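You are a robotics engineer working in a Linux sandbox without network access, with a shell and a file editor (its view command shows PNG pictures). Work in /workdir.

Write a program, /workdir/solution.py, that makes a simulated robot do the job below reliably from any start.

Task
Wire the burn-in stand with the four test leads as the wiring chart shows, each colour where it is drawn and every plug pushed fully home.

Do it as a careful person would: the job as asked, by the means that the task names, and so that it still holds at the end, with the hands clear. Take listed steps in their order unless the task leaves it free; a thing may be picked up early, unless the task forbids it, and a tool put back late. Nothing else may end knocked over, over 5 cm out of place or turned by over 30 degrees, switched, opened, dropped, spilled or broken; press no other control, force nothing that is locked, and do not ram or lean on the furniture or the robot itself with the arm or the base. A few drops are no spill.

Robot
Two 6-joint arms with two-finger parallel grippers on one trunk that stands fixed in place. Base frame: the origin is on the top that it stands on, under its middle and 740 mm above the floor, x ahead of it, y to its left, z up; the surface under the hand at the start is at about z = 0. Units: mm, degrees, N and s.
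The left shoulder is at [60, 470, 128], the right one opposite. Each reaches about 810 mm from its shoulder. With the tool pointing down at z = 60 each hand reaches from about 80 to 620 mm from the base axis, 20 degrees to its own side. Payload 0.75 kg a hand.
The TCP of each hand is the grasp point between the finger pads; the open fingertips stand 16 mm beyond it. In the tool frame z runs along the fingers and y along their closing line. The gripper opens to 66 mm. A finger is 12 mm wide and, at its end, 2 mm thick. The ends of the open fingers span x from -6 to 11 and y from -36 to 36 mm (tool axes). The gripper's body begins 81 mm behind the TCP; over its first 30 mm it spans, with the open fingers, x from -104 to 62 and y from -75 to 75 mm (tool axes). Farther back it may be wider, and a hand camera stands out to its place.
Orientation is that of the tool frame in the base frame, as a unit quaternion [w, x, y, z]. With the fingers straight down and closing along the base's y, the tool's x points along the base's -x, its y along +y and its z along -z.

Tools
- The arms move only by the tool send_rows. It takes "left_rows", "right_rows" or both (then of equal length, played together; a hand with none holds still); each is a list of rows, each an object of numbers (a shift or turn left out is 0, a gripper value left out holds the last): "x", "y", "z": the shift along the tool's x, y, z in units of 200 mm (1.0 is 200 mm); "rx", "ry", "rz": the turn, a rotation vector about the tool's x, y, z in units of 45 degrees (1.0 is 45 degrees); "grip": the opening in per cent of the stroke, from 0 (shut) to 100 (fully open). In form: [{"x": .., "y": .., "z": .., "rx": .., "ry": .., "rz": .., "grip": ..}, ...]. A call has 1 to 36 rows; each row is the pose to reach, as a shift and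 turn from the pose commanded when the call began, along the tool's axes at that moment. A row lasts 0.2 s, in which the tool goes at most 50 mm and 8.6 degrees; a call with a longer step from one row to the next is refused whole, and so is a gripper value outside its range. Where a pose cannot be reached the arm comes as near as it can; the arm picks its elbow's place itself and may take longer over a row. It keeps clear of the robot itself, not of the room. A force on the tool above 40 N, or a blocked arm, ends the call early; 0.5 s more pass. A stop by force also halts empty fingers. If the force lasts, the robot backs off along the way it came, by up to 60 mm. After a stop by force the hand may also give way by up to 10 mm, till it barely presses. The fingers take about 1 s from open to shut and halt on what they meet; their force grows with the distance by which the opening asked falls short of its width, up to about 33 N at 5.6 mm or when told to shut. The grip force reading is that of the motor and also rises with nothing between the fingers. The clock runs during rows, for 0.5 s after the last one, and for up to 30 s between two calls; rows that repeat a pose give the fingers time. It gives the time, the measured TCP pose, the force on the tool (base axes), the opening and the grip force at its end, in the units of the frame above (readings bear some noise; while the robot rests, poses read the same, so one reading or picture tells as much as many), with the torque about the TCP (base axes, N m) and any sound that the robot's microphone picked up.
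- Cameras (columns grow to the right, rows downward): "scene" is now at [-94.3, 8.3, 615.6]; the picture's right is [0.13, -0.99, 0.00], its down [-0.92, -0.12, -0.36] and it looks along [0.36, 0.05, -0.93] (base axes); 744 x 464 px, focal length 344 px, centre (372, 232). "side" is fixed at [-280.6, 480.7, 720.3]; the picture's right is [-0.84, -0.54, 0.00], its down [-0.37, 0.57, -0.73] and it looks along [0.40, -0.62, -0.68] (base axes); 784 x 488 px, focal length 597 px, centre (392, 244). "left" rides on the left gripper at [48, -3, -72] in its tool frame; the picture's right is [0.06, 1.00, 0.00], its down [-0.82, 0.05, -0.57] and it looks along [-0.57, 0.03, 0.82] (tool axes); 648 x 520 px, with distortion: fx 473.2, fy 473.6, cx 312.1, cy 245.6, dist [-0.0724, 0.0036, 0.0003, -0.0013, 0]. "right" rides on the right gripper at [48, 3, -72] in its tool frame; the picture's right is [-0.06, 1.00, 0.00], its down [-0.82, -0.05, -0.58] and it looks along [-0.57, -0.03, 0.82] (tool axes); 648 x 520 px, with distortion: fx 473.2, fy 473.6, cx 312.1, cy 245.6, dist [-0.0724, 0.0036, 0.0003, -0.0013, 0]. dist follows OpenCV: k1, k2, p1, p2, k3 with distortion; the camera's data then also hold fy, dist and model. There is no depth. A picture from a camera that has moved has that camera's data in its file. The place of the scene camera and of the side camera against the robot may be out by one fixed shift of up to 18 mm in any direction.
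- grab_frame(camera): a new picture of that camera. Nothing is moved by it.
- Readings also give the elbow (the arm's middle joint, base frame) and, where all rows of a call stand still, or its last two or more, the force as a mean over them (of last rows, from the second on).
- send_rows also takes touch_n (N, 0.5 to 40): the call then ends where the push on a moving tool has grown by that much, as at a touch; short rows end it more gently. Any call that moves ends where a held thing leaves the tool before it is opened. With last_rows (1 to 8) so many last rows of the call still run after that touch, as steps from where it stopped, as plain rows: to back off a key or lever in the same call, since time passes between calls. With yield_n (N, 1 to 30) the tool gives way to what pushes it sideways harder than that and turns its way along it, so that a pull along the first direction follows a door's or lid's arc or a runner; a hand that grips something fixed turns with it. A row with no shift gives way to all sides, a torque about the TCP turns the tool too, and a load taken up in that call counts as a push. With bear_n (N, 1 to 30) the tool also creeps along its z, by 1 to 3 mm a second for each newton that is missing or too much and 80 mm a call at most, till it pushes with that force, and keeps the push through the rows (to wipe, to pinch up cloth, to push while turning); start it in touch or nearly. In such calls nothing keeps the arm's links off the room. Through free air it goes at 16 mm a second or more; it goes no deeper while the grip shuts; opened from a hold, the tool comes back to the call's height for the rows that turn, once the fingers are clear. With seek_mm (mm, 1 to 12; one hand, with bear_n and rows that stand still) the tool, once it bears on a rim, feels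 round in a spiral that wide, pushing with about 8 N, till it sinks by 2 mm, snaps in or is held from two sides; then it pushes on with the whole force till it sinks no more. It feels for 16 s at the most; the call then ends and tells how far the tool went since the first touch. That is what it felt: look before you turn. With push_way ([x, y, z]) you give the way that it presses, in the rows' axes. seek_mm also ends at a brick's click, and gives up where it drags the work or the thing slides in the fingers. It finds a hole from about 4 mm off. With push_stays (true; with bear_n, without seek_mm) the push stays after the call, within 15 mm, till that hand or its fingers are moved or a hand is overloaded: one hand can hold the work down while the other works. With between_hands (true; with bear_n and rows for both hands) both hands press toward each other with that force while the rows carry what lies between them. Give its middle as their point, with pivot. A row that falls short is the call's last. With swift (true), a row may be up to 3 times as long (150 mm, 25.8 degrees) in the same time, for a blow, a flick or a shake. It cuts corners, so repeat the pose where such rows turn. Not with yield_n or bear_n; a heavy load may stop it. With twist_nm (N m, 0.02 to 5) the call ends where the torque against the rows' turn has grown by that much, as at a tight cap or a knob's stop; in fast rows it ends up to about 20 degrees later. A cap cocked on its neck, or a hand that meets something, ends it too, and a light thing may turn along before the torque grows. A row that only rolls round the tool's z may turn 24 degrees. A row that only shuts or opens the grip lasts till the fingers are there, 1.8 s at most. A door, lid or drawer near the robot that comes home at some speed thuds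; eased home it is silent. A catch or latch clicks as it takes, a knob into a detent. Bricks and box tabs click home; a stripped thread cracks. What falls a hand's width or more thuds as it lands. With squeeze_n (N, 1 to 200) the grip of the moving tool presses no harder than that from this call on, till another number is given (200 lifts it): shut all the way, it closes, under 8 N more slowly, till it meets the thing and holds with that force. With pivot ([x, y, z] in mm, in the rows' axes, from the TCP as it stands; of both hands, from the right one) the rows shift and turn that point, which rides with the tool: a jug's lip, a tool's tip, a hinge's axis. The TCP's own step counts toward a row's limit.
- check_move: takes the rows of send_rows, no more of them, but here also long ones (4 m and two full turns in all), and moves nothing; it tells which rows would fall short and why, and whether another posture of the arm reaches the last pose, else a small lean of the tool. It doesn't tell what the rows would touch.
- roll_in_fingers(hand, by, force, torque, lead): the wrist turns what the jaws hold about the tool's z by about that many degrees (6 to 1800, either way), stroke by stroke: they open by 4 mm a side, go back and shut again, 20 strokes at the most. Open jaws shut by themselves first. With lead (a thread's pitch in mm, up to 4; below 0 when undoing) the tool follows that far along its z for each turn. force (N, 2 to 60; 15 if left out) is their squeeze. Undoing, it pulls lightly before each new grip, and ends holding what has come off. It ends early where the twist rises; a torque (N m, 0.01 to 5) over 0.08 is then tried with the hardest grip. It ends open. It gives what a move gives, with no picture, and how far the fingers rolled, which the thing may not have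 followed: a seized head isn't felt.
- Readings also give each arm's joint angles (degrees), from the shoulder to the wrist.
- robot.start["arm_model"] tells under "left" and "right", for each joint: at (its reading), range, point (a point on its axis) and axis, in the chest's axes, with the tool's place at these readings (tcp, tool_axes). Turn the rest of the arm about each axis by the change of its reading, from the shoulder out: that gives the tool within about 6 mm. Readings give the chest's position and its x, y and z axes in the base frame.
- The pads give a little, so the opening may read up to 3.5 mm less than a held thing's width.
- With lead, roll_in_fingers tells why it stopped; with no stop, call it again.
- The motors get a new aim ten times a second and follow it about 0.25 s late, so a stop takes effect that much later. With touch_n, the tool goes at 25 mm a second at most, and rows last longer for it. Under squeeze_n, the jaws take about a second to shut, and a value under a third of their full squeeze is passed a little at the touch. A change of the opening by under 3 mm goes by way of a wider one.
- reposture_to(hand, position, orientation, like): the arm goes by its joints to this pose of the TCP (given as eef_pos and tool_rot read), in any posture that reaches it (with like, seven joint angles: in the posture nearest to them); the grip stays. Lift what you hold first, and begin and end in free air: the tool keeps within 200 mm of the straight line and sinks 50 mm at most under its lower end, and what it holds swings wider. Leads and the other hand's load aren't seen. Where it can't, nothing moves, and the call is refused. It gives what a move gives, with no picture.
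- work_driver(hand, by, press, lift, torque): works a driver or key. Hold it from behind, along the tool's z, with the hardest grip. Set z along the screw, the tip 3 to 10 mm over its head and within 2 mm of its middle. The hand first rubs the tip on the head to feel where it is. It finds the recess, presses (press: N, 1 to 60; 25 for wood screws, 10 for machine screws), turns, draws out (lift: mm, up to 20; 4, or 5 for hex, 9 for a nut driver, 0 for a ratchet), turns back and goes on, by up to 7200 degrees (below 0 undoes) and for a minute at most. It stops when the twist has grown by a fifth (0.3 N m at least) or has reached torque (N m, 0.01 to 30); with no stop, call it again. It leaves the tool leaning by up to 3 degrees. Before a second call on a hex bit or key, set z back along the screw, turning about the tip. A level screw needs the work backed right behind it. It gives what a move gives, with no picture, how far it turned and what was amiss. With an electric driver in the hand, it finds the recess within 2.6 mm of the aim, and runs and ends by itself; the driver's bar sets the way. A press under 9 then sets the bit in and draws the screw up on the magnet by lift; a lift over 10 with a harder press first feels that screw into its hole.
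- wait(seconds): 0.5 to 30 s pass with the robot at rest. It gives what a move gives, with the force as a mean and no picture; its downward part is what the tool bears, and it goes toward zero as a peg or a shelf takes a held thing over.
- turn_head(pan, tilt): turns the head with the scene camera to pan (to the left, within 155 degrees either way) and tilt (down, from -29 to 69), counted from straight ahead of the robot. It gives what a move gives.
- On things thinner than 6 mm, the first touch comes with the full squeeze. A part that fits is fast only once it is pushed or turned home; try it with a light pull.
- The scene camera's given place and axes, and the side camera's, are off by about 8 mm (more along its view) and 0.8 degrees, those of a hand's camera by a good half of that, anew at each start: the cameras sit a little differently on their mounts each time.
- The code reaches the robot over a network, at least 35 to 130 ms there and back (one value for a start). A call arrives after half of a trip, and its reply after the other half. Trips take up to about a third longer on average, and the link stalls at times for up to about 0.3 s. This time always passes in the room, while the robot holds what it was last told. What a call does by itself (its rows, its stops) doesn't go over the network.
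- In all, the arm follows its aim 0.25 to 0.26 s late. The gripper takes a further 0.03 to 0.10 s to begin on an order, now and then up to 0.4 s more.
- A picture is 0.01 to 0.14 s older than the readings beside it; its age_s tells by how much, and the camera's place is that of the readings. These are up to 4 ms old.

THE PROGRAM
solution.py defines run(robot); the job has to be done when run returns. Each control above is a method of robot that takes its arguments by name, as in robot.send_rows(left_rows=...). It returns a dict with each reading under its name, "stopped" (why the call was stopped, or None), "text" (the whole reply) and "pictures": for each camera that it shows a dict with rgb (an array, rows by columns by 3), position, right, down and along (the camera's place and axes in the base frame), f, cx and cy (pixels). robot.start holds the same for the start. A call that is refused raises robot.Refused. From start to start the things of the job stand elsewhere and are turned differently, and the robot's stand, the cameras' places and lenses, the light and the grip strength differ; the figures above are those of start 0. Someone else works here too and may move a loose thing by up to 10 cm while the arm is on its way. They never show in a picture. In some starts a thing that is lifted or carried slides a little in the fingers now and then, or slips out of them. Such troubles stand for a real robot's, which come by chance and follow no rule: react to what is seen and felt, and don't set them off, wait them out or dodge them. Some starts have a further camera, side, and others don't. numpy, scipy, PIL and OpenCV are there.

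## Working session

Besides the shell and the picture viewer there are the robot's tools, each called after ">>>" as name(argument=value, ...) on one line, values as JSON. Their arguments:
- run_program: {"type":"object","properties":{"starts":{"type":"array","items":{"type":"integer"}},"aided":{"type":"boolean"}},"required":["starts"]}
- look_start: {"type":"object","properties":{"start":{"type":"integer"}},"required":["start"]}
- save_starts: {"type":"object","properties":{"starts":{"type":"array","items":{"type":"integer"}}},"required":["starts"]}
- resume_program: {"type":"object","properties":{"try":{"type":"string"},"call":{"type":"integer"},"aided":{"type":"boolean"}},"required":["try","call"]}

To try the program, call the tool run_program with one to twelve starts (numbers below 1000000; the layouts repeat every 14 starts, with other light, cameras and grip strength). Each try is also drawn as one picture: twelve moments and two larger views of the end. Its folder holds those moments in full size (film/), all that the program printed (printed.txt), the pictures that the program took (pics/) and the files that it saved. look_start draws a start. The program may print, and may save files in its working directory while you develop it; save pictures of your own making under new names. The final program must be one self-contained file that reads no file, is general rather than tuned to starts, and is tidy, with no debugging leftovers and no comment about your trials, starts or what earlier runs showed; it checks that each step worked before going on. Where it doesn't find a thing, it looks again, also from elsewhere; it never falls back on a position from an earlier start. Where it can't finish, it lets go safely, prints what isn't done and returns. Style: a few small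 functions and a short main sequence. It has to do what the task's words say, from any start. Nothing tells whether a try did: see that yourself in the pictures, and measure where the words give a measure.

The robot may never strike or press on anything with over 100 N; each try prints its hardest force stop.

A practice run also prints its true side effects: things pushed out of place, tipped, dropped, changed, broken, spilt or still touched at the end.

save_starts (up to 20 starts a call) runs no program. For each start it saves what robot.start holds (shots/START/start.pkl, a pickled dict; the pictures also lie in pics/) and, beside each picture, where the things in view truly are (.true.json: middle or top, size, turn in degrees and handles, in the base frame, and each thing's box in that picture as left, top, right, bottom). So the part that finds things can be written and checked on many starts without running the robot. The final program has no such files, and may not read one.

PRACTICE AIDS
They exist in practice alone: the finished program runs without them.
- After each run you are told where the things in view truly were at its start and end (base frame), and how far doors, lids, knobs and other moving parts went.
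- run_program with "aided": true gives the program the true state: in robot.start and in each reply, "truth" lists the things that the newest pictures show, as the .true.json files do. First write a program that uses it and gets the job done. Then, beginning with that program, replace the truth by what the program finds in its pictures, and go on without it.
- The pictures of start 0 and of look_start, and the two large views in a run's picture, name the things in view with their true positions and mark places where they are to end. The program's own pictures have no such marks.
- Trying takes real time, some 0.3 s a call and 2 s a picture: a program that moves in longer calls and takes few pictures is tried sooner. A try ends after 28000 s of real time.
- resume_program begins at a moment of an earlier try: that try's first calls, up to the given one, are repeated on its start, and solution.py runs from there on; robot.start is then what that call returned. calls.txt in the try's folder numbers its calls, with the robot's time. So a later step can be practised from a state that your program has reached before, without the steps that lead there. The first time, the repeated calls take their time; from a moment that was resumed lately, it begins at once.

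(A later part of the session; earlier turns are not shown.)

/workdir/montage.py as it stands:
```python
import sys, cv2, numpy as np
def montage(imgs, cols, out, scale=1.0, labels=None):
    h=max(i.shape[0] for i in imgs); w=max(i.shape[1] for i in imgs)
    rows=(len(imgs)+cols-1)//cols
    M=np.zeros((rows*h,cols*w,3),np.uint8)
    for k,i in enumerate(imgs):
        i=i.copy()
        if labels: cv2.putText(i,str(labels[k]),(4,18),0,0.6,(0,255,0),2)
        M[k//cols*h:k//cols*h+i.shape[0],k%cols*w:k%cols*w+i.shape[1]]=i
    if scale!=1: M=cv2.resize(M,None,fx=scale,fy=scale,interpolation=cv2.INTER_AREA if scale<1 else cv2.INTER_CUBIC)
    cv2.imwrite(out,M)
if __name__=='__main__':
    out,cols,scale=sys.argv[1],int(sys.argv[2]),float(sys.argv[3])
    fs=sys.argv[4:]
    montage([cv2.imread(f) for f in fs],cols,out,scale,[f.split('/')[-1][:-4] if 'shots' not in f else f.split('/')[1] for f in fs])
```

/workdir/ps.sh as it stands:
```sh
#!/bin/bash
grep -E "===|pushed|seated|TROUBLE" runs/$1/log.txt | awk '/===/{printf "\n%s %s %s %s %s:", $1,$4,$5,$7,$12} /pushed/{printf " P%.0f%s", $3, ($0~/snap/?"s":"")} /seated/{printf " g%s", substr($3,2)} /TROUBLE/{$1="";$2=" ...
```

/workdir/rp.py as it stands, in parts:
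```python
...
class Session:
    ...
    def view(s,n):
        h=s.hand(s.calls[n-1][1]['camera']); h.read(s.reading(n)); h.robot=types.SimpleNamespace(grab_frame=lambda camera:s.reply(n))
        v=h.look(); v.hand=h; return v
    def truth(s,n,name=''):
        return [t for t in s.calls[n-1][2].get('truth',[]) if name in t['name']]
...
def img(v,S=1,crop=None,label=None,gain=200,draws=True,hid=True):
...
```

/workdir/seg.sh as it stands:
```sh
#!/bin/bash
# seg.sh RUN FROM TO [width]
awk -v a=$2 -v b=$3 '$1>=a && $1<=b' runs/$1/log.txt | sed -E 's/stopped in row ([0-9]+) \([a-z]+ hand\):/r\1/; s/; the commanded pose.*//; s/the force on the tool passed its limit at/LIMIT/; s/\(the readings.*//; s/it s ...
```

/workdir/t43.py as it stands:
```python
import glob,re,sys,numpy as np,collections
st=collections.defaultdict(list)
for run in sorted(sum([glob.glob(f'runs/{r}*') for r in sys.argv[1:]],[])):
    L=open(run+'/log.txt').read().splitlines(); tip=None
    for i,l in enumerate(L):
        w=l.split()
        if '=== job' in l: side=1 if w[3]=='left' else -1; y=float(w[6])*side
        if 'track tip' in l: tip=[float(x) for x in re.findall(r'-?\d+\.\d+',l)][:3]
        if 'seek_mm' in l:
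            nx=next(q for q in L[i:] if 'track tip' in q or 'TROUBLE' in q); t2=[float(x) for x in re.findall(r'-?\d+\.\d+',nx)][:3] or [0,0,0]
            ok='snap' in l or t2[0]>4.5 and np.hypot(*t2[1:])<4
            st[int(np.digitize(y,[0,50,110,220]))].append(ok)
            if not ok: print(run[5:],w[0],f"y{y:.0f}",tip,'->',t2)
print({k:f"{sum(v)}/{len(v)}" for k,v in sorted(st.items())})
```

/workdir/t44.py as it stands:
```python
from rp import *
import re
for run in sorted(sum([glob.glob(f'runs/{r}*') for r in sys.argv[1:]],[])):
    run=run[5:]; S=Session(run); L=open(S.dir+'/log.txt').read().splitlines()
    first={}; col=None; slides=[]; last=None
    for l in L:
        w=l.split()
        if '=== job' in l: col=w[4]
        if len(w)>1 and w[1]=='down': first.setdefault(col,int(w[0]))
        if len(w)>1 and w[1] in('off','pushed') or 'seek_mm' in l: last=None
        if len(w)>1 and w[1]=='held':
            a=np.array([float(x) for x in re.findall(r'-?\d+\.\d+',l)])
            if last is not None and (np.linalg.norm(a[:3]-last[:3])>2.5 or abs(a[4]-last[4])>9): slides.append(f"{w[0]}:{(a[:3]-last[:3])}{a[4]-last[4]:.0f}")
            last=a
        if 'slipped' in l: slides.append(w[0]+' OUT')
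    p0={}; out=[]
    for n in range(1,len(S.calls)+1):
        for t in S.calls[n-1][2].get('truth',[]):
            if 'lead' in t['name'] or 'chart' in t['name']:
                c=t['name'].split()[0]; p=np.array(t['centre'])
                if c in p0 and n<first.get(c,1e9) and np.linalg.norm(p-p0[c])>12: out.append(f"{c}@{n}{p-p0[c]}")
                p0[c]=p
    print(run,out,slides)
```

>>> run_program(starts=[173,179,168,180,181,176,172,174,175,170,187,171], aided=true)

```text
start 173: the program ran to its end; ended at 767 s after 772 calls; force stops 0; side effects: none; picture: runs/033_start173/film.png
truly, at the start (base frame, mm): black test lead middle [35.0, 249.0, 3.0]; black plug middle [156.0, 200.0, 7.0], turned -128.0 degrees; black plug middle [113.0, 144.0, 7.0], turned -128.0 degrees; red test lead middle [52.0, 72.0, 3.0]; red plug middle [173.0, 24.0, 7.0], turned -127.0 degrees; red plug middle [131.0, -31.0, 7.0], turned -127.0 degrees; blue test lead middle [44.0, -216.0, 4.0]; blue plug middle [161.0, -160.0, 7.0], turned -80.0 degrees; blue plug middle [174.0, -229.0, 7.0], turned -81.0 degrees; yellow test lead middle [-9.0, -272.0, 3.0]; yellow plug middle [120.0, -286.0, 7.0], turned -110.0 degrees; yellow plug middle [94.0, -351.0, 7.0], turned -112.0 degrees; wiring chart middle [528.0, -126.0, 133.0], turned -88.0 degrees
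truly, at the end (base frame, mm): black test lead middle [162.0, 78.0, 20.0]; black plug middle [278.0, 150.0, 38.0], turned -90.0 degrees; black plug middle [279.0, -22.0, 38.0], turned -90.0 degrees; red test lead middle [162.0, 100.0, 19.0]; red plug middle [279.0, 200.0, 38.0], turned -89.0 degrees; red plug middle [279.0, 25.0, 38.0], turned -90.0 degrees; blue test lead middle [164.0, -219.0, 18.0]; blue plug middle [279.0, -125.0, 38.0], turned -90.0 degrees; blue plug middle [279.0, -300.0, 38.0], turned -90.0 degrees; yellow test lead middle [177.0, -213.0, 23.0]; yellow plug middle [279.0, -78.0, 38.0], turned -90.0 degrees; yellow plug middle [279.0, -350.0, 38.0], turned -90.0 degrees

start 179: the program ran to its end; ended at 808 s after 909 calls; force stops 1, the hardest at 51 N; side effects: none; picture: runs/033_start179/film.png
truly, at the start (base frame, mm): black test lead middle [65.0, 240.0, 3.0]; black plug middle [195.0, 226.0, 7.0], turned -111.0 degrees; black plug middle [169.0, 161.0, 7.0], turned -111.0 degrees; red test lead middle [45.0, -82.0, 3.0]; red plug middle [144.0, 3.0, 7.0], turned -65.0 degrees; red plug middle [174.0, -61.0, 7.0], turned -65.0 degrees; blue test lead middle [65.0, -242.0, 5.0]; blue plug middle [143.0, -139.0, 7.0], turned -54.0 degrees; blue plug middle [184.0, -195.0, 7.0], turned -54.0 degrees; yellow test lead middle [-33.0, -264.0, 2.0]; yellow plug middle [97.0, -258.0, 7.0], turned -103.0 degrees; yellow plug middle [81.0, -326.0, 7.0], turned -103.0 degrees; wiring chart middle [521.0, -113.0, 133.0], turned -85.0 degrees
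truly, at the end (base frame, mm): black test lead middle [160.0, 65.0, 18.0]; black plug middle [279.0, 150.0, 38.0], turned -90.0 degrees; black plug middle [278.0, -22.0, 38.0], turned -90.0 degrees; red test lead middle [160.0, 112.0, 19.0]; red plug middle [279.0, 200.0, 38.0], turned -90.0 degrees; red plug middle [278.0, 25.0, 38.0], turned -89.0 degrees; blue test lead middle [161.0, -211.0, 20.0]; blue plug middle [279.0, -125.0, 38.0], turned -90.0 degrees; blue plug middle [279.0, -300.0, 38.0], turned -91.0 degrees; yellow test lead middle [177.0, -214.0, 19.0]; yellow plug middle [279.0, -78.0, 38.0], turned -90.0 degrees; yellow plug middle [279.0, -350.0, 38.0], turned -90.0 degrees

start 168: the program ran to its end; ended at 809 s after 685 calls; force stops 0; side effects: none; picture: runs/033_start168/film.png
truly, at the start (base frame, mm): black test lead middle [-8.0, 187.0, 3.0]; black plug middle [118.0, 217.0, 7.0], turned -92.0 degrees; black plug middle [116.0, 147.0, 7.0], turned -92.0 degrees; red test lead middle [109.0, -100.0, 3.0]; red plug middle [190.0, 2.0, 7.0], turned -54.0 degrees; red plug middle [232.0, -55.0, 7.0], turned -54.0 degrees; blue test lead middle [70.0, -202.0, 3.0]; blue plug middle [188.0, -141.0, 7.0], turned -77.0 degrees; blue plug middle [196.0, -208.0, 7.0], turned -81.0 degrees; yellow test lead middle [99.0, -275.0, 4.0]; yellow plug middle [223.0, -260.0, 7.0], turned -98.0 degrees; yellow plug middle [221.0, -328.0, 7.0], turned -102.0 degrees; wiring chart middle [531.0, -139.0, 133.0], turned -93.0 degrees
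truly, at the end (base frame, mm): black test lead middle [162.0, 76.0, 20.0]; black plug middle [279.0, 150.0, 38.0], turned -90.0 degrees; black plug middle [279.0, -22.0, 38.0], turned -91.0 degrees; red test lead middle [163.0, 99.0, 18.0]; red plug middle [279.0, 200.0, 38.0], turned -90.0 degrees; red plug middle [279.0, 25.0, 38.0], turned -90.0 degrees; blue test lead middle [161.0, -209.0, 16.0]; blue plug middle [278.0, -125.0, 38.0], turned -90.0 degrees; blue plug middle [279.0, -300.0, 38.0], turned -91.0 degrees; yellow test lead middle [176.0, -214.0, 21.0]; yellow plug middle [279.0, -78.0, 38.0], turned -90.0 degrees; yellow plug middle [279.0, -350.0, 38.0], turned -90.0 degrees

start 180: the program ran to its end; ended at 826 s after 789 calls; force stops 0; side effects: none; picture: runs/033_start180/film.png
truly, at the start (base frame, mm): black test lead middle [80.0, 280.0, 3.0]; black plug middle [208.0, 303.0, 7.0], turned -95.0 degrees; black plug middle [201.0, 234.0, 7.0], turned -95.0 degrees; red test lead middle [117.0, 52.0, 3.0]; red plug middle [237.0, 101.0, 7.0], turned -83.0 degrees; red plug middle [246.0, 32.0, 7.0], turned -83.0 degrees; blue test lead middle [104.0, -84.0, 3.0]; blue plug middle [232.0, -55.0, 7.0], turned -93.0 degrees; blue plug middle [228.0, -125.0, 7.0], turned -93.0 degrees; yellow test lead middle [-6.0, -259.0, 3.0]; yellow plug middle [124.0, -256.0, 7.0], turned -104.0 degrees; yellow plug middle [107.0, -324.0, 7.0], turned -104.0 degrees; wiring chart middle [530.0, -171.0, 133.0], turned -93.0 degrees
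truly, at the end (base frame, mm): black test lead middle [160.0, 64.0, 19.0]; black plug middle [279.0, 150.0, 38.0], turned -89.0 degrees; black plug middle [279.0, -22.0, 38.0], turned -90.0 degrees; red test lead middle [160.0, 111.0, 18.0]; red plug middle [279.0, 200.0, 38.0], turned -90.0 degrees; red plug middle [278.0, 25.0, 38.0], turned -90.0 degrees; blue test lead middle [161.0, -211.0, 17.0]; blue plug middle [279.0, -125.0, 38.0], turned -90.0 degrees; blue plug middle [279.0, -300.0, 38.0], turned -90.0 degrees; yellow test lead middle [177.0, -214.0, 19.0]; yellow plug middle [279.0, -78.0, 38.0], turned -90.0 degrees; yellow plug middle [279.0, -350.0, 38.0], turned -90.0 degrees; wiring chart middle [530.0, -171.0, 133.0], turned -93.0 degrees

start 181: the program ran to its end; ended at 797 s after 793 calls; force stops 0; side effects: none; picture: runs/033_start181/film.png
truly, at the start (base frame, mm): black test lead middle [103.0, 302.0, 3.0]; black plug middle [216.0, 366.0, 7.0], turned -76.0 degrees; black plug middle [233.0, 299.0, 7.0], turned -76.0 degrees; red test lead middle [120.0, 63.0, 3.0]; red plug middle [240.0, 113.0, 7.0], turned -83.0 degrees; red plug middle [249.0, 43.0, 7.0], turned -83.0 degrees; blue test lead middle [41.0, -70.0, 4.0]; blue plug middle [153.0, 0.0, 7.0], turned -73.0 degrees; blue plug middle [169.0, -66.0, 7.0], turned -76.0 degrees; yellow test lead middle [10.0, -157.0, 4.0]; yellow plug middle [135.0, -128.0, 7.0], turned -93.0 degrees; yellow plug middle [134.0, -197.0, 7.0], turned -93.0 degrees; wiring chart middle [530.0, 45.0, 133.0], turned -91.0 degrees
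truly, at the end (base frame, mm): black test lead middle [162.0, 177.0, 20.0]; black plug middle [279.0, 250.0, 38.0], turned -90.0 degrees; black plug middle [279.0, 78.0, 38.0], turned -91.0 degrees; red test lead middle [162.0, 203.0, 19.0]; red plug middle [279.0, 300.0, 38.0], turned -90.0 degrees; red plug middle [278.0, 125.0, 38.0], turned -90.0 degrees; blue test lead middle [189.0, -83.0, 25.0]; blue plug middle [279.0, -25.0, 38.0], turned -90.0 degrees; blue plug middle [279.0, -200.0, 38.0], turned -91.0 degrees; yellow test lead middle [186.0, -123.0, 21.0]; yellow plug middle [279.0, 22.0, 38.0], turned -90.0 degrees; yellow plug middle [279.0, -250.0, 38.0], turned -90.0 degrees

start 176: the program ran to its end; ended at 885 s after 769 calls; force stops 0; side effects: none; picture: runs/033_start176/film.png
truly, at the start (base frame, mm): black test lead middle [101.0, 299.0, 3.0]; black plug middle [218.0, 356.0, 7.0], turned -80.0 degrees; black plug middle [231.0, 287.0, 7.0], turned -80.0 degrees; red test lead middle [27.0, 108.0, 4.0]; red plug middle [156.0, 88.0, 7.0], turned -115.0 degrees; red plug middle [127.0, 24.0, 7.0], turned -115.0 degrees; blue test lead middle [93.0, 50.0, 3.0]; blue plug middle [223.0, 38.0, 7.0], turned -111.0 degrees; blue plug middle [198.0, -27.0, 7.0], turned -111.0 degrees; yellow test lead middle [45.0, -116.0, 3.0]; yellow plug middle [168.0, -157.0, 7.0], turned -124.0 degrees; yellow plug middle [129.0, -215.0, 7.0], turned -124.0 degrees; wiring chart middle [524.0, 89.0, 133.0], turned -92.0 degrees
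truly, at the end (base frame, mm): black test lead middle [163.0, 182.0, 21.0]; black plug middle [279.0, 250.0, 38.0], turned -90.0 degrees; black plug middle [278.0, 78.0, 38.0], turned -90.0 degrees; red test lead middle [170.0, 206.0, 27.0]; red plug middle [279.0, 125.0, 38.0], turned -90.0 degrees; red plug middle [279.0, 300.0, 38.0], turned -90.0 degrees; blue test lead middle [163.0, -111.0, 17.0]; blue plug middle [279.0, -25.0, 38.0], turned -90.0 degrees; blue plug middle [279.0, -200.0, 38.0], turned -91.0 degrees; yellow test lead middle [178.0, -105.0, 19.0]; yellow plug middle [279.0, 22.0, 38.0], turned -90.0 degrees; yellow plug middle [278.0, -250.0, 38.0], turned -90.0 degrees

start 172: the program ran to its end; ended at 774 s after 657 calls; force stops 0; side effects: none; picture: runs/033_start172/film.png
truly, at the start (base frame, mm): black test lead middle [85.0, 307.0, 3.0]; black plug middle [215.0, 319.0, 7.0], turned -101.0 degrees; black plug middle [202.0, 250.0, 7.0], turned -101.0 degrees; red test lead middle [34.0, 86.0, 3.0]; red plug middle [160.0, 119.0, 7.0], turned -91.0 degrees; red plug middle [159.0, 49.0, 7.0], turned -91.0 degrees; blue test lead middle [102.0, -107.0, 3.0]; blue plug middle [215.0, -67.0, 7.0], turned -73.0 degrees; blue plug middle [235.0, -134.0, 7.0], turned -73.0 degrees; yellow test lead middle [-1.0, -149.0, 3.0]; yellow plug middle [126.0, -178.0, 7.0], turned -118.0 degrees; yellow plug middle [93.0, -239.0, 7.0], turned -118.0 degrees; wiring chart middle [527.0, 29.0, 133.0], turned -92.0 degrees
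truly, at the end (base frame, mm): black test lead middle [162.0, 178.0, 20.0]; black plug middle [279.0, 250.0, 38.0], turned -90.0 degrees; black plug middle [279.0, 78.0, 38.0], turned -90.0 degrees; red test lead middle [162.0, 201.0, 19.0]; red plug middle [279.0, 300.0, 38.0], turned -90.0 degrees; red plug middle [279.0, 125.0, 38.0], turned -90.0 degrees; blue test lead middle [163.0, -100.0, 17.0]; blue plug middle [279.0, -25.0, 38.0], turned -90.0 degrees; blue plug middle [279.0, -200.0, 38.0], turned -90.0 degrees; yellow test lead middle [176.0, -114.0, 22.0]; yellow plug middle [279.0, 22.0, 38.0], turned -90.0 degrees; yellow plug middle [279.0, -250.0, 38.0], turned -90.0 degrees

start 174: the program ran to its end; ended at 673 s after 587 calls; force stops 0; side effects: none; picture: runs/033_start174/film.png
truly, at the start (base frame, mm): black test lead middle [76.0, 275.0, 3.0]; black plug middle [202.0, 310.0, 7.0], turned -90.0 degrees; black plug middle [202.0, 240.0, 7.0], turned -90.0 degrees; red test lead middle [69.0, 85.0, 3.0]; red plug middle [198.0, 102.0, 7.0], turned -98.0 degrees; red plug middle [189.0, 33.0, 7.0], turned -98.0 degrees; blue test lead middle [108.0, -106.0, 3.0]; blue plug middle [202.0, -17.0, 7.0], turned -62.0 degrees; blue plug middle [235.0, -79.0, 7.0], turned -62.0 degrees; yellow test lead middle [19.0, -278.0, 3.0]; yellow plug middle [132.0, -214.0, 7.0], turned -76.0 degrees; yellow plug middle [149.0, -282.0, 7.0], turned -76.0 degrees; wiring chart middle [528.0, 78.0, 133.0], turned -91.0 degrees
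truly, at the end (base frame, mm): black test lead middle [163.0, 180.0, 17.0]; black plug middle [279.0, 250.0, 38.0], turned -90.0 degrees; black plug middle [278.0, 78.0, 38.0], turned -90.0 degrees; red test lead middle [162.0, 204.0, 19.0]; red plug middle [279.0, 300.0, 38.0], turned -90.0 degrees; red plug middle [279.0, 125.0, 38.0], turned -89.0 degrees; blue test lead middle [161.0, -112.0, 16.0]; blue plug middle [279.0, -25.0, 38.0], turned -90.0 degrees; blue plug middle [279.0, -200.0, 38.0], turned -90.0 degrees; yellow test lead middle [177.0, -114.0, 21.0]; yellow plug middle [279.0, 22.0, 38.0], turned -90.0 degrees; yellow plug middle [279.0, -250.0, 38.0], turned -90.0 degrees

start 175: the program ran to its end; ended at 716 s after 649 calls; force stops 0; side effects: none; picture: runs/033_start175/film.png
truly, at the start (base frame, mm): black test lead middle [-27.0, 133.0, 2.0]; black plug middle [68.0, 222.0, 7.0], turned -62.0 degrees; black plug middle [101.0, 160.0, 7.0], turned -62.0 degrees; red test lead middle [108.0, -82.0, 3.0]; red plug middle [204.0, 7.0, 7.0], turned -63.0 degrees; red plug middle [235.0, -56.0, 7.0], turned -63.0 degrees; blue test lead middle [19.0, -92.0, 4.0]; blue plug middle [145.0, -59.0, 7.0], turned -90.0 degrees; blue plug middle [144.0, -127.0, 7.0], turned -96.0 degrees; yellow test lead middle [58.0, -214.0, 3.0]; yellow plug middle [187.0, -227.0, 7.0], turned -111.0 degrees; yellow plug middle [162.0, -292.0, 7.0], turned -111.0 degrees; wiring chart middle [542.0, -64.0, 133.0], turned -90.0 degrees
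truly, at the end (base frame, mm): black test lead middle [160.0, 64.0, 19.0]; black plug middle [279.0, 150.0, 38.0], turned -90.0 degrees; black plug middle [279.0, -22.0, 38.0], turned -90.0 degrees; red test lead middle [161.0, 113.0, 18.0]; red plug middle [279.0, 200.0, 38.0], turned -90.0 degrees; red plug middle [279.0, 25.0, 38.0], turned -90.0 degrees; blue test lead middle [161.0, -211.0, 17.0]; blue plug middle [278.0, -125.0, 38.0], turned -90.0 degrees; blue plug middle [278.0, -300.0, 38.0], turned -90.0 degrees; yellow test lead middle [177.0, -215.0, 19.0]; yellow plug middle [279.0, -78.0, 38.0], turned -90.0 degrees; yellow plug middle [279.0, -350.0, 38.0], turned -90.0 degrees

start 170: the program ran to its end; ended at 735 s after 659 calls; force stops 0; side effects: none; picture: runs/033_start170/film.png
truly, at the start (base frame, mm): black test lead middle [-8.0, 153.0, 3.0]; black plug middle [97.0, 229.0, 7.0], turned -70.0 degrees; black plug middle [122.0, 163.0, 7.0], turned -70.0 degrees; red test lead middle [116.0, 196.0, 6.0]; red plug middle [246.0, 192.0, 7.0], turned -109.0 degrees; red plug middle [223.0, 126.0, 7.0], turned -109.0 degrees; blue test lead middle [74.0, -82.0, 3.0]; blue plug middle [202.0, -56.0, 7.0], turned -94.0 degrees; blue plug middle [197.0, -126.0, 7.0], turned -94.0 degrees; yellow test lead middle [103.0, -219.0, 3.0]; yellow plug middle [232.0, -227.0, 7.0], turned -109.0 degrees; yellow plug middle [209.0, -293.0, 7.0], turned -109.0 degrees; wiring chart middle [524.0, 49.0, 133.0], turned -89.0 degrees
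truly, at the end (base frame, mm): black test lead middle [162.0, 173.0, 18.0]; black plug middle [279.0, 250.0, 38.0], turned -90.0 degrees; black plug middle [279.0, 78.0, 38.0], turned -90.0 degrees; red test lead middle [161.0, 208.0, 21.0]; red plug middle [279.0, 300.0, 38.0], turned -90.0 degrees; red plug middle [279.0, 125.0, 38.0], turned -91.0 degrees; blue test lead middle [161.0, -112.0, 16.0]; blue plug middle [279.0, -25.0, 38.0], turned -90.0 degrees; blue plug middle [279.0, -200.0, 38.0], turned -90.0 degrees; yellow test lead middle [176.0, -114.0, 21.0]; yellow plug middle [279.0, 22.0, 38.0], turned -90.0 degrees; yellow plug middle [279.0, -250.0, 38.0], turned -90.0 degrees

start 187: the program ran to its end; ended at 762 s after 731 calls; force stops 0; side effects: none; picture: runs/033_start187/film.png
truly, at the start (base frame, mm): black test lead middle [35.0, 249.0, 3.0]; black plug middle [156.0, 200.0, 7.0], turned -127.0 degrees; black plug middle [113.0, 144.0, 7.0], turned -127.0 degrees; red test lead middle [52.0, 72.0, 3.0]; red plug middle [173.0, 25.0, 7.0], turned -127.0 degrees; red plug middle [131.0, -31.0, 7.0], turned -127.0 degrees; blue test lead middle [44.0, -215.0, 4.0]; blue plug middle [161.0, -160.0, 7.0], turned -80.0 degrees; blue plug middle [174.0, -229.0, 7.0], turned -81.0 degrees; yellow test lead middle [-9.0, -272.0, 3.0]; yellow plug middle [120.0, -286.0, 7.0], turned -110.0 degrees; yellow plug middle [94.0, -351.0, 7.0], turned -112.0 degrees; wiring chart middle [528.0, -126.0, 133.0], turned -88.0 degrees
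truly, at the end (base frame, mm): black test lead middle [162.0, 77.0, 20.0]; black plug middle [278.0, 150.0, 38.0], turned -90.0 degrees; black plug middle [279.0, -22.0, 38.0], turned -90.0 degrees; red test lead middle [162.0, 100.0, 19.0]; red plug middle [278.0, 200.0, 38.0], turned -90.0 degrees; red plug middle [279.0, 25.0, 38.0], turned -90.0 degrees; blue test lead middle [164.0, -219.0, 17.0]; blue plug middle [279.0, -125.0, 38.0], turned -90.0 degrees; blue plug middle [279.0, -300.0, 38.0], turned -90.0 degrees; yellow test lead middle [177.0, -213.0, 23.0]; yellow plug middle [279.0, -78.0, 38.0], turned -90.0 degrees; yellow plug middle [279.0, -350.0, 38.0], turned -90.0 degrees

start 171: the program ran to its end; ended at 731 s after 683 calls; force stops 0; side effects: none; picture: runs/033_start171/film.png
truly, at the start (base frame, mm): black test lead middle [65.0, 292.0, 3.0]; black plug middle [178.0, 356.0, 7.0], turned -76.0 degrees; black plug middle [195.0, 288.0, 7.0], turned -76.0 degrees; red test lead middle [80.0, 151.0, 3.0]; red plug middle [199.0, 204.0, 7.0], turned -82.0 degrees; red plug middle [209.0, 135.0, 7.0], turned -82.0 degrees; blue test lead middle [63.0, -67.0, 3.0]; blue plug middle [177.0, -3.0, 7.0], turned -76.0 degrees; blue plug middle [194.0, -70.0, 7.0], turned -76.0 degrees; yellow test lead middle [103.0, -234.0, 3.0]; yellow plug middle [233.0, -244.0, 7.0], turned -110.0 degrees; yellow plug middle [209.0, -310.0, 7.0], turned -110.0 degrees; wiring chart middle [507.0, 122.0, 133.0], turned -93.0 degrees
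truly, at the end (base frame, mm): black test lead middle [161.0, 171.0, 19.0]; black plug middle [279.0, 250.0, 38.0], turned -90.0 degrees; black plug middle [279.0, 78.0, 38.0], turned -90.0 degrees; red test lead middle [164.0, 197.0, 19.0]; red plug middle [279.0, 300.0, 38.0], turned -90.0 degrees; red plug middle [279.0, 125.0, 38.0], turned -90.0 degrees; blue test lead middle [161.0, -112.0, 16.0]; blue plug middle [279.0, -25.0, 38.0], turned -90.0 degrees; blue plug middle [279.0, -200.0, 38.0], turned -90.0 degrees; yellow test lead middle [176.0, -114.0, 21.0]; yellow plug middle [279.0, 22.0, 38.0], turned -90.0 degrees; yellow plug middle [279.0, -250.0, 38.0], turned -89.0 degrees
```

```bash
cd /workdir; for d in runs/033*; do r=${d#runs/}; echo "## $r $(cat $d/printed.txt | head -3)"; ./ps.sh $r | grep -E "!|P[0-9]+ |P.*P|g-[1-9]|g[1-9]" ; grep -E "shed|drag|limit at|rip|thud" $d/log.txt | cut -c1-170; done; python3 t43.py 033; python3 t44.py 033
```

```text
## 033_start168 
531 right black -29.8 : P28 g-2.9 P14s g0.2 g-0.2 g0.2 g0.6 g3.5 g0.6 g0.3 g0.2 g-0.5 g-0.1
  91 grip (-2 21 0 0)
  96 grip (-2 21 0 0)
 141 grip (-2 21 0 0)
 146 grip (-2 21 0 0)
 182 pushed 15.00 heard: snap eased [-1.0 -0.1 -3.8]
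 206 grip (-2 28 0 0)
 211 grip (-2 21 0 0)
 249 pushed 16.53 heard: snap eased [-2.3 1.5 -3.3]
 269 grip (-2 21 0 0)
 274 grip (-2 21 0 0)
 302 pushed 19.59 heard: snap eased [-13.4 0.9 -6.7]
 323 grip (-2 21 0 0)
 328 grip (-2 21 0 0)
 364 pushed 24.36 heard: snap eased [-3.0 -1.1 -0.9]
 384 grip (-2 21 0 0)
 389 grip (-2 28 0 0)
 414 pushed 17.77 heard: snap eased [-1.5 1.0 -0.9]
 434 grip (-2 21 0 0)
 439 grip (-2 21 0 0)
 463 pushed 15.35 heard: snap eased [-1.8 -1.1 -0.5]
 483 grip (-2 21 0 0)
 488 grip (-2 21 0 0)
 518 pushed 15.44 heard: snap eased [-1.9 -0.4 -4.6]
 540 grip (-2 21 0 0)
 545 grip (-2 21 0 0)
 600 pushed 27.50  eased [-3.1 -1.6 6.1]
 621 pushed 14.38 heard: snap eased [-1.7 -2.7 -0.5]
## 033_start170 
371 right yellow 13.7 : P15s g1.0
539 left black 69.8 : P22s g4.8 g0.3 g-0.5 g0.5 g0.3 g0.4 g0.2 g0.7 g0.3 g0.2 g-0.2
  92 grip (-2 28 0 0)
  97 grip (-2 21 0 0)
 124 pushed 15.20 heard: snap eased [-2.0 -0.8 3.8]
 144 grip (-2 21 0 0)
 149 grip (-2 21 0 0)
 177 pushed 16.78 heard: snap eased [-2.2 -1.4 -3.3]
 196 grip (-2 21 0 0)
 202 grip (-2 21 0 0)
 254 grip (-2 21 0 0)
 259 grip (-2 21 0 0)
 295 pushed 20.70 heard: snap eased [-2.1 0.2 -2.2]
 317 grip (-2 21 0 0)
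 322 grip (-2 21 0 0)
 359 pushed 17.20 heard: snap eased [-1.3 0.0 -2.2]
 380 grip (-2 21 0 0)
 385 grip (-2 28 0 0)
 421 pushed 14.63 heard: snap eased [-2.0 -2.3 -4.5]
 441 grip (-2 21 0 0)
 446 grip (-2 21 0 0)
 475 pushed 16.00 heard: snap eased [-1.1 1.4 -4.8]
 495 grip (-2 21 25 0)
 500 grip (-2 21 25 0)
 527 pushed 16.36 heard: snap eased [-3.4 -0.6 -2.2]
 548 grip (-2 21 0 0)
 553 grip (-2 21 0 0)
 592 pushed 21.96 heard: snap eased [-2.0 -0.5 3.1]
## 033_start171 
211 right yellow 21.0 : P21 g-4.1 P18s g0.6
356 right yellow -252.9 : P14s g-1.5 P28 g-0.3
435 left black 77.2 : P23s g4.0 g0.2
576 left black 249.3 : P15s g0.2 g-0.2 g0.3 g0.4 g0.2 g0.2 g1.1 g0.1 g0.1 g-0.4
 105 grip (-2 21 0 0)
 110 grip (-2 21 0 0)
 139 pushed 16.26 heard: snap eased [-0.9 -0.1 -3.9]
 161 grip (-2 21 0 0)
 166 grip (-2 21 0 0)
 199 pushed 15.21 heard: snap eased [-1.1 -0.2 -3.5]
 220 grip (-2 28 0 0)
 225 grip (-2 28 0 0)
 265 pushed 21.42  eased [-3.0 -0.7 4.7]
 288 pushed 17.53 heard: snap eased [-3.1 2.7 8.3]
 309 grip (-2 21 0 0)
 314 grip (-2 21 0 0)
 343 pushed 15.50 heard: snap eased [-0.8 1.6 -0.9]
 365 grip (-2 21 25 0)
 370 grip (-2 21 0 15)
 402 pushed 14.44 heard: snap eased [0.6 1.5 -4.1]
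 423 pushed 28.17  eased [-5.2 2.4 6.6]
 444 grip (-2 21 0 0)
 449 grip (-2 21 0 0)
 485 pushed 23.09 heard: snap eased [-3.8 0.1 -1.3]
 508 grip (-2 21 0 0)
 513 grip (-2 21 0 0)
 538 pushed 14.75 heard: snap eased [-0.3 -1.3 -4.5]
 586 grip (-2 28 0 0)
 591 grip (-2 21 0 0)
 619 pushed 14.54 heard: snap eased [1.5 -2.8 -5.7]
## 033_start172 
551 left red 306.1 : P17s g-0.0 g-0.3 g0.5 g0.9 g2.2 g0.3 g1.6 g1.0 g0.1 g-0.3 g-0.1
  93 grip (-2 21 0 0)
  98 grip (-2 21 0 0)
 143 grip (-2 21 0 0)
 148 grip (-2 21 0 0)
 176 pushed 14.78 heard: snap eased [-0.4 0.0 -2.9]
 198 grip (-2 21 0 0)
 203 grip (-2 21 0 0)
 238 pushed 15.72 heard: snap eased [-3.0 -3.9 -2.9]
 259 grip (-2 21 0 0)
 264 grip (-2 21 0 0)
 299 pushed 14.29 heard: snap eased [-1.9 -1.3 -3.1]
 322 grip (-2 21 0 0)
 327 grip (-2 21 0 0)
 355 pushed 15.44 heard: snap eased [-0.7 -0.5 -3.6]
 376 grip (-2 21 0 0)
 381 grip (-2 21 0 0)
 435 pushed 19.50 heard: snap eased [-3.2 -0.2 5.2]
 455 grip (-2 21 0 0)
 460 grip (-2 21 0 0)
 489 pushed 16.95 heard: snap eased [-2.0 1.2 -2.8]
 509 grip (-2 21 0 0)
 514 grip (-2 21 0 0)
 540 pushed 14.89 heard: snap eased [-1.2 0.7 -2.5]
 560 grip (-2 21 0 0)
 565 grip (-2 21 0 0)
 590 pushed 17.16 heard: snap eased [0.1 -2.9 -3.3]
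## 033_start173 
515 right yellow -345.6 : !  the plug had to be drawn into the open first
668 right yellow -346.2 : P16s g1.4 g-0.6 g-0.3 g-0.2 g0.5 g0.1 g0.2 g0.6 g0.4 g0.3 g-0.4
  97 grip (-2 21 0 0)
 102 grip (-2 21 0 0)
 149 grip (-2 21 0 0)
 154 grip (-2 21 0 0)
 193 pushed 22.67 heard: snap eased [-4.4 0.2 4.8]
 214 grip (-2 21 0 0)
 219 grip (-2 21 0 0)
 262 pushed 20.84 heard: snap eased [-3.0 2.9 5.6]
 285 grip (-2 21 0 0)
 290 grip (-2 21 0 0)
 324 pushed 23.56 heard: snap eased [-0.4 -1.8 -4.1]
 345 grip (-2 21 0 0)
 350 grip (-2 21 0 0)
 387 pushed 25.98 heard: snap eased [-3.7 0.0 -4.5]
 408 grip (-2 21 0 0)
 413 grip (-2 21 0 0)
 451 pushed 21.71 heard: snap eased [-3.5 -1.2 -1.1]
 471 grip (-2 21 0 0)
 476 grip (-2 21 0 0)
 504 pushed 21.02 heard: snap eased [-4.8 -0.3 -1.7]
 525 grip (-2 28 0 0)
 584 grip (-55 21 0 0)
 591 drag 1.90
 622 grip (-2 21 0 0)
 627 grip (-2 21 0 0)
 657 pushed 14.03 heard: snap eased [0.2 -2.3 -2.3]
 677 grip (-2 21 0 0)
 682 grip (-2 21 0 0)
 705 pushed 15.90 heard: snap eased [-4.7 -0.9 3.9]
## 033_start174 
  96 grip (-2 21 0 0)
 101 grip (-2 21 0 0)
 129 pushed 14.39 heard: snap eased [-0.3 0.5 -4.3]
 151 grip (-2 21 0 0)
 156 grip (-2 21 0 0)
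 187 pushed 16.39 heard: snap eased [-2.4 -0.5 -2.4]
 208 grip (-2 21 0 0)
 213 grip (-2 21 0 0)
 240 pushed 15.21 heard: snap eased [-11.2 3.5 -8.5]
 260 grip (-2 21 0 0)
 265 grip (-2 21 0 0)
 295 pushed 14.46 heard: snap eased [-6.2 1.4 6.9]
 319 grip (-2 21 0 0)
 325 grip (-2 21 0 0)
 354 pushed 17.26 heard: snap eased [-5.7 0.1 5.8]
 376 grip (-2 21 0 0)
 381 grip (-2 21 0 0)
 411 pushed 17.23 heard: snap eased [-2.3 -0.8 -3.2]
 432 grip (-2 21 0 0)
 437 grip (-2 21 0 0)
 473 pushed 18.11 heard: snap eased [-1.7 0.3 2.8]
 493 grip (-2 21 0 0)
 498 grip (-2 21 0 0)
 526 pushed 14.98 heard: snap eased [-3.0 1.1 3.1]
## 033_start175 
87 left red 209.7 : P16s g-1.4 P30 g-0.2
537 left black 158.8 : P16s g0.5 g-0.4 g0.6 g0.3 g0.4 g0.4 g2.2 g0.4 g-0.3 g-0.6 g-0.6
  96 grip (-2 21 0 0)
 101 grip (-2 21 0 0)
 132 pushed 15.93 heard: snap eased [0.8 -1.2 -6.9]
 157 pushed 29.56  eased [-2.9 -1.0 1.2]
 179 grip (-2 21 0 0)
 184 grip (-2 21 0 0)
 218 pushed 17.65 heard: snap eased [-1.7 0.5 -3.3]
 238 grip (-2 21 0 0)
 243 grip (-2 21 0 0)
 271 pushed 17.87 heard: snap eased [-3.3 1.6 3.6]
 292 grip (-2 21 0 0)
 297 grip (-2 21 0 0)
 325 pushed 18.22 heard: snap eased [-3.2 0.6 2.9]
 350 grip (-2 21 0 0)
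 355 grip (-2 21 0 0)
 385 pushed 14.13 heard: snap eased [-1.0 1.4 -1.9]
 406 grip (-2 21 0 0)
 411 grip (-2 21 0 0)
 453 pushed 25.12 heard: snap eased [-4.0 -0.6 5.0]
 477 grip (-2 21 0 0)
 483 grip (-2 21 0 0)
 523 pushed 20.47 heard: snap eased [-3.2 2.7 4.4]
 546 grip (-2 21 0 0)
 551 grip (-2 21 0 0)
 583 pushed 15.94 heard: snap eased [-2.6 0.5 -1.5]
## 033_start176 
242 right blue -30.1 : P27 g-4.3 P18s g0.1
435 left black 73.9 : P14s g-1.0
558 right yellow 17.1 : P26 g1.2 P15s g1.0
662 left red 295.5 : P17s g-0.2 g-0.2 g0.2 g0.6 g-1.1 g-1.1 g0.4 g0.1 g0.4 g-0.9
  98 grip (-2 21 0 0)
 103 grip (-2 21 0 0)
 128 pushed 14.50 heard: snap eased [-2.4 0.2 -0.5]
 144 grip (-2 21 0 0)
 149 grip (-2 21 0 0)
 194 grip (-2 21 0 0)
 199 grip (-2 21 0 0)
 229 pushed 15.13 heard: snap eased [-1.6 1.8 -3.5]
 251 grip (-2 21 0 0)
 256 grip (-2 21 0 0)
 266 shed 40
 299 pushed 27.21  eased [-2.6 -0.8 5.6]
 320 pushed 17.78 heard: snap eased [-2.0 0.1 1.6]
 336 grip (-2 21 0 0)
 341 grip (-2 21 0 0)
 387 grip (-2 21 0 0)
 392 grip (-2 21 0 0)
 423 pushed 16.03 heard: snap eased [-1.7 -1.5 -4.6]
 444 grip (-2 21 0 0)
 449 grip (-2 21 0 0)
 478 pushed 14.24 heard: snap eased [-0.3 -1.5 -4.1]
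 507 grip (-2 28 0 0)
 512 grip (-2 21 0 0)
 542 pushed 16.40 heard: snap eased [-3.0 -0.6 0.4]
 567 grip (-2 21 0 0)
 572 grip (-2 21 0 0)
 629 pushed 26.23  eased [-2.6 0.0 5.4]
 650 pushed 14.90 heard: snap eased [-1.8 -1.8 -0.2]
 671 grip (-2 21 0 0)
 676 grip (-2 21 0 0)
 705 pushed 16.85 heard: snap eased [-2.1 -3.3 1.5]
## 033_start179 
395 left black 142.1 : P28 g-3.6 P15s g0.5
475 left red 194.0 : P29 g-5.1 P15s g-0.3
571 right red 16.3 : P27 g-6.8 P18s g0.1
 254 grip (-75 21 -25 0)
 265 grip (-2 21 0 -15)
 300 pushed 17.25 heard: snap eased [-5.5 1.1 5.0]
 321 grip (-2 21 0 0)
 326 grip (-2 21 0 0)
 381 pushed 16.10 heard: snap eased [-2.2 4.0 -3.8]
 404 grip (-2 21 0 0)
 409 grip (-2 21 0 0)
 442 pushed 28.45  eased [-3.8 0.5 3.5]
 463 pushed 15.40 heard: snap eased [-2.0 0.8 -0.3]
 487 grip (-2 21 0 0)
 493 grip (-2 21 0 0)
 540 pushed 29.21  eased [-2.9 -1.1 -1.0]
 558 pushed 15.38 heard: snap eased [-1.7 -0.3 3.1]
 580 grip (-2 21 0 0)
 585 grip (-2 21 0 0)
 651 pushed 26.66  eased [-1.1 -4.5 -0.9]
 673 pushed 17.85 heard: snap eased [-2.7 0.0 6.5]
 693 grip (-2 21 0 0)
 698 grip (-2 21 0 0)
 728 pushed 15.95 heard: snap eased [-3.5 -1.2 2.6]
 752 grip (-2 21 0 0)
 758 grip (-2 21 0 0)
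 797 pushed 29.76 heard: snap eased [-3.7 -1.7 5.4]
 817 grip (-2 21 0 0)
 822 grip (-2 21 0 0)
 848 pushed 15.84 heard: snap eased [-3.5 -0.1 4.7]
## 033_start180 
443 left black -18.4 : P26 g-5.1 P14s g1.9 g0.2
653 right yellow -73.9 : P27 g-1.0 P15s g0.4 g-0.2 g0.5 g-0.3 g0.9 g0.4 g0.4 g0.2 g-0.7
 170 grip (-2 21 0 -15)
 181 grip (-2 21 0 -15)
 210 pushed 19.88 heard: snap eased [-4.3 -0.2 2.7]
 226 grip (-2 21 0 0)
 231 grip (-2 21 0 0)
 277 grip (-2 21 0 0)
 282 grip (-2 21 0 0)
 309 pushed 19.39 heard: snap eased [-4.5 -0.8 4.2]
 331 grip (-2 28 0 0)
 336 grip (-2 21 0 0)
 369 pushed 17.33 heard: snap eased [-2.4 -2.1 -2.9]
 391 grip (-2 21 0 0)
 396 grip (-2 21 0 0)
 431 pushed 19.38 heard: snap eased [-4.3 4.7 -1.4]
 452 grip (-2 21 0 0)
 457 grip (-2 21 0 0)
 499 pushed 25.85  eased [-5.1 5.7 6.2]
 522 pushed 14.40 heard: snap eased [0.8 -2.4 -3.6]
 546 grip (-2 21 0 0)
 551 grip (-2 21 0 0)
 584 pushed 19.09 heard: snap eased [-0.9 -1.0 -4.3]
 604 grip (-2 21 0 0)
 609 grip (-2 21 0 0)
 641 pushed 18.78 heard: snap eased [-2.1 -0.3 -2.0]
 662 grip (-2 21 0 0)
 667 grip (-2 21 0 0)
 710 pushed 27.25  eased [-0.2 2.9 -3.7]
 728 pushed 14.76 heard: snap eased [-1.1 0.9 2.6]
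## 033_start181 
185 left red 126.3 : !  the fingers have not closed on this plug alone
550 left black 80.0 : P28 g-4.6 P17s g0.3 g0.1
  88 grip (-2 21 0 0)
  93 grip (-2 21 0 0)
 140 grip (-2 21 0 0)
 145 grip (-2 21 0 0)
 172 pushed 15.14 heard: snap eased [-0.7 -1.1 1.2]
 194 grip (-2 21 25 0)
 199 grip (-2 21 25 0)
 246 grip (-2 21 0 0)
 251 grip (-2 21 0 0)
 279 pushed 16.59 heard: snap eased [0.2 1.6 -5.6]
 300 grip (-2 21 0 0)
 305 grip (-2 21 0 0)
 334 pushed 16.86 heard: snap eased [-2.1 -0.3 -2.9]
 355 grip (-2 21 0 0)
 360 grip (-2 21 0 0)
 402 pushed 25.16 heard: snap eased [-4.9 -5.3 7.5]
 431 grip (-2 21 25 0)
 439 grip (-2 21 25 0)
 469 pushed 14.07 heard: snap eased [-0.8 -1.9 -5.1]
 495 grip (-2 21 0 0)
 500 grip (-2 28 0 0)
 538 pushed 21.76 heard: snap eased [-2.5 -1.9 -1.5]
 559 grip (-2 21 0 0)
 564 grip (-2 21 0 0)
 610 pushed 28.42  eased [-4.9 2.2 7.0]
 630 pushed 17.17 heard: snap eased [-2.5 -1.5 1.1]
 679 grip (-2 28 25 0)
 690 grip (-7 15 -25 0)
 729 pushed 23.01 heard: snap eased [-2.2 -0.9 3.9]
## 033_start187 
345 left red 197.8 : P24s g-1.0
523 right yellow -344.8 : !  the plug had to be drawn into the open first
 103 grip (-2 21 0 0)
 108 grip (-2 21 0 0)
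 154 pushed 24.17 heard: snap eased [-2.9 0.5 4.1]
 175 grip (-2 21 0 0)
 180 grip (-2 21 0 0)
 214 pushed 23.36 heard: snap eased [-2.8 0.4 -4.6]
 235 grip (-2 21 0 0)
 240 grip (-2 21 0 0)
 276 pushed 20.69 heard: snap eased [-1.8 -0.9 5.1]
 296 grip (-2 21 0 0)
 301 grip (-2 21 0 0)
 333 pushed 27.19 heard: snap eased [-2.0 -1.1 -2.5]
 357 grip (-2 21 0 0)
 363 grip (-2 21 0 0)
 404 pushed 24.13 heard: snap eased [-2.2 -1.1 -4.4]
 425 grip (-2 21 0 0)
 430 grip (-2 21 0 0)
 459 pushed 14.08 heard: snap eased [-2.1 0.2 0.8]
 479 grip (-2 21 0 0)
 484 grip (-2 21 0 0)
 512 pushed 15.97 heard: snap eased [-2.5 2.6 -0.7]
 532 grip (-2 21 0 0)
 591 grip (-55 21 0 0)
 601 drag 1.90
 631 grip (-2 21 0 0)
 636 grip (-2 21 0 0)
 667 pushed 23.44 heard: snap eased [-5.4 -0.5 4.9]
033_start168 570 y30 [-3.2, -0.0, 1.2] -> [0.2, 5.5, 12.9]
033_start172 404 y-28 [-1.4, 0.8, 0.6] -> [1.5, 12.1, 0.3]
033_start176 470 y74 [-3.8, 0.4, 0.2] -> [17.6, -0.2, -4.7]
033_start176 600 y-17 [-3.4, 2.1, 3.1] -> [2.3, 7.0, 13.6]
033_start179 350 y-31 [-3.1, -1.0, 0.5] -> [2.6, -15.6, 2.8]
033_start179 616 y-16 [-2.7, 3.2, 5.5] -> [1.2, 11.5, 4.0]
033_start187 128 y22 [-7.2, -0.9, 0.8] -> [2.0, -3.2, -10.3]
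{0: '12/16', 1: '12/14', 2: '11/12', 3: '30/30', 4: '30/30'}
033_start168 [] ['155:[ 2.7 -0.2  4.6]1']
033_start170 [] ['267:[ 2.9  0.  -1.3]-3']
033_start171 [] []
033_start172 [] []
033_start173 ['yellow@362[ 5. 11.  0.]'] []
033_start174 [] []
033_start175 ['blue@113[12. 51. -4.]'] []
033_start176 ['red@268[-14.  -4.  -3.]', 'red@273[ 19. -28.   1.]'] []
033_start179 [] []
033_start180 [] ['289:[-3.   0.   0.8]-0']
033_start181 ['blue@263[  6. -15.   0.]'] []
033_start187 ['yellow@192[ 6. 12.  0.]'] []
```

```bash
cd /workdir && grep -E "limit at|heard: (rip|thud|crack)" runs/033*/log.txt | cut -c1-230; python3 - <<'E'
from rp import *
S=Session('033_start179')
for n,(name,kw,r) in enumerate(S.calls,1):
    if r.get('stopped') and 'touch' not in r['stopped'] and 'sank' not in r['stopped']: print(n,name,{k:v for k,v in kw.items() if 'rows' not in k},r['stopped'][:200])
E
./seg.sh 033_start179 80 282 140 | grep -v -E "  push|track" | head -40
```

```text
271 send_rows {'touch_n': 4} stopped in row 6 (right hand): the force on the tool changed by as much as was asked; the commanded pose now lies on the row's line, as far along as the tool got
274 send_rows {'touch_n': 4} stopped in row 3 (right hand): the force on the tool changed by as much as was asked; the commanded pose now lies on the row's line, as far along as the tool got
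331 send_rows {'touch_n': 4} stopped in row 6 (left hand): the force on the tool changed by as much as was asked; the commanded pose now lies on the row's line, as far along as the tool got
413 send_rows {'touch_n': 4} stopped in row 6 (left hand): the force on the tool changed by as much as was asked; the commanded pose now lies on the row's line, as far along as the tool got
499 send_rows {'touch_n': 4} stopped in row 6 (left hand): the force on the tool changed by as much as was asked; the commanded pose now lies on the row's line, as far along as the tool got
593 send_rows {'touch_n': 6} stopped in row 4 (right hand): the force on the tool changed by as much as was asked; the commanded pose now lies on the row's line, as far along as the tool got
651 send_rows {} stopped in row 6 (right hand): the held thing left the tool; the commanded pose is now the measured one
703 send_rows {'touch_n': 4} stopped in row 6 (right hand): the force on the tool changed by as much as was asked; the commanded pose now lies on the row's line, as far along as the tool got
763 send_rows {'touch_n': 4} stopped in row 6 (right hand): the force on the tool passed its limit at 51 N (the readings are from after the stop); the commanded pose is now the measured one
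826 send_rows {'touch_n': 4} stopped in row 5 (right hand): the force on the tool changed by as much as was asked; the commanded pose now lies on the row's line, as far along as the tool got
  88 plugs {red: ([179.1 -69.2 28.5] [152.9 -4.7 26.9]), yel: ([89.9 -338.0 -11.9] [103.2 -269.4 -10.1]), blu: ([188.1 -207.1 39.1] [152.2 -
  90 risk 3.18 0.03
 187 === job right yellow [310.3 -354.0 45.9] [89.9 -338.0 -11.9] 
 191 disc [297.7 -352.6 40.7] [0.0 -1.3 2.4] 1.00 1.00
 195 clutter [87.4 -339.1 -11.4] (0.00 0.00 0.00 0.05 0.16 0.17 0.20 0.20) 0
 254 grip (-75 21 -25 0)
 257 plug far [92.7 -319.4 10.4] -10.42
 265 grip (-2 21 0 -15)
 269 plug near ([87.7 -322.1 10.8] -9.67)
 271 down [0.9 0.3 0.1]
 274 down [-0.0 1.6 1.3]
 276 shut 12.90
 277 held [3.9 0.5 11.9] [0.5 26.6 -0.4] 0.63 0.32
 277 off [-5.0 0.5 -2.4]
 280 held [3.2 0.3 15.4] [1.2 23.1 -0.3] 0.93 0.28
```

```bash
cd /workdir && ./seg.sh 033_start179 740 772 140 | grep -v -E "  push|track"; ./seg.sh 033_start179 644 660 140; python3 - <<'E'
from rp import *
S=Session('033_start179')
for n in range(757,767):
    name,kw,r=S.calls[n-1]
    if name=='send_rows': print(n,np.array(r['right_eef_pos']),np.array(r['right_contact_force']),r['right_gripper_width'],len(kw['right_rows']),r['clock'])
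print([(t['name'],t['centre']) for t in S.truth(761,'plug')], [n for n in S.files if 745<n<775])
ns=[n for n in S.files if 745<n<772]
montage([img(S.view(n),1,None,n,hid=False) for n in ns],3,'/workdir/v/a.png',0.6)
E
```

```text
 740 === job right yellow [290.0 -86.5 40.3] [110.3 -266.8 -12.3] 
 744 disc [296.0 -76.3 45.5] [-0.0 -2.2 2.3] 1.00 1.00
 750 clutter [106.5 -254.8 51.8] (0.08 0.00 0.00 0.25 0.25 0.00 0.00 0.03) 12
 752 grip (-2 21 0 0)
 755 plug far [105.8 -232.9 7.2] 51.22
 758 grip (-2 21 0 0)
 761 plug near ([102.3 -237.8 8.5] 51.31)
 763 down [-1.6 7.4 1.7]
 765 slid [0.5 3.8 4.4]
 766 slid [-1.6 0.8 3.8]
 767 shut 12.10
 768 held [1.6 0.0 14.7] [-0.1 22.0 0.4] 0.73 0.27
 768 off [-2.1 0.0 -3.7]
 771 held [1.8 -0.1 15.3] [-0.3 18.3 0.5] 0.74 0.67
 644   push [270.6 23.8 61.8] [-17.2 -7.5 0.3] [57.8 -18.2 8.1]
 645   push [270.7 23.8 61.9] [-17.7 -12.3 -4.1] [58.6 -15.9 8.0]
 646   push [270.9 24.1 62.0] [-21.3 -16.4 -2.6] [59.4 -13.9 7.9]
 647   push [271.2 24.6 62.4] [-22.5 -20.8 -0.3] [60.1 -12.1 7.5]
 648   push [271.6 25.4 62.5] [-23.2 -23.0 0.4] [60.7 -10.6 7.4]
 649   push [272.6 27.0 61.6] [-22.5 -23.4 -1.0] [60.7 -9.9 8.3]
 650   push [278.7 28.1 62.5] [-25.7 -28.1 0.1] [55.6 -8.7 7.4]
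 651   . {} [280.2 32.4 65.3] F [-1.1 -4.5 -0.9] 0.00 () r6 the held thing left the tool
 651 pushed 26.66  eased [-1.1 -4.5 -0.9]
 656 seated [-6.8 -0.3 0.0] 0.97 [0.3 0.1 0.3] 1.00 0.70
759 [  96.7 -249.1   38.8] [-0.2 -2.7  0.8] 26.1 3 641.5
760 [  96.6 -243.6   41.9] [ 0.8 -1.5 -0.9] 26.1 2 642.5
762 [ 106.4 -233.4   34.8] [-0.1 -2.4  0.2] 26.1 2 643.6
763 [ 105.8 -224.1   20.9] [-1.2  1.1  3.3] 30.0 6 645.3
764 [ 106.4 -226.8   21. ] [-0.5  0.8 -4. ] 26.9 2 646.3
765 [  99.2 -238.6   23.6] [-0.2  2.3 -0.8] 26.9 4 647.6
766 [  97.1 -241.6   23. ] [-0.3  3.  -1.3] 26.9 2 648.6
[('black plug', [279.0, 150.0, 38.0]), ('black plug', [278.0, -22.0, 38.0]), ('red plug', [279.0, 200.0, 38.0]), ('red plug', [278.0, 25.0, 38.0]), ('blue plug', [279.0, -125.0, 38.0]), ('blue plug', [185.0, -196.0, 7.0]), ('yellow plug', [97.0, -240.0, 7.0]), ('yellow plug', [279.0, -350.0, 38.0])] [748, 755, 761, 768, 771]
```

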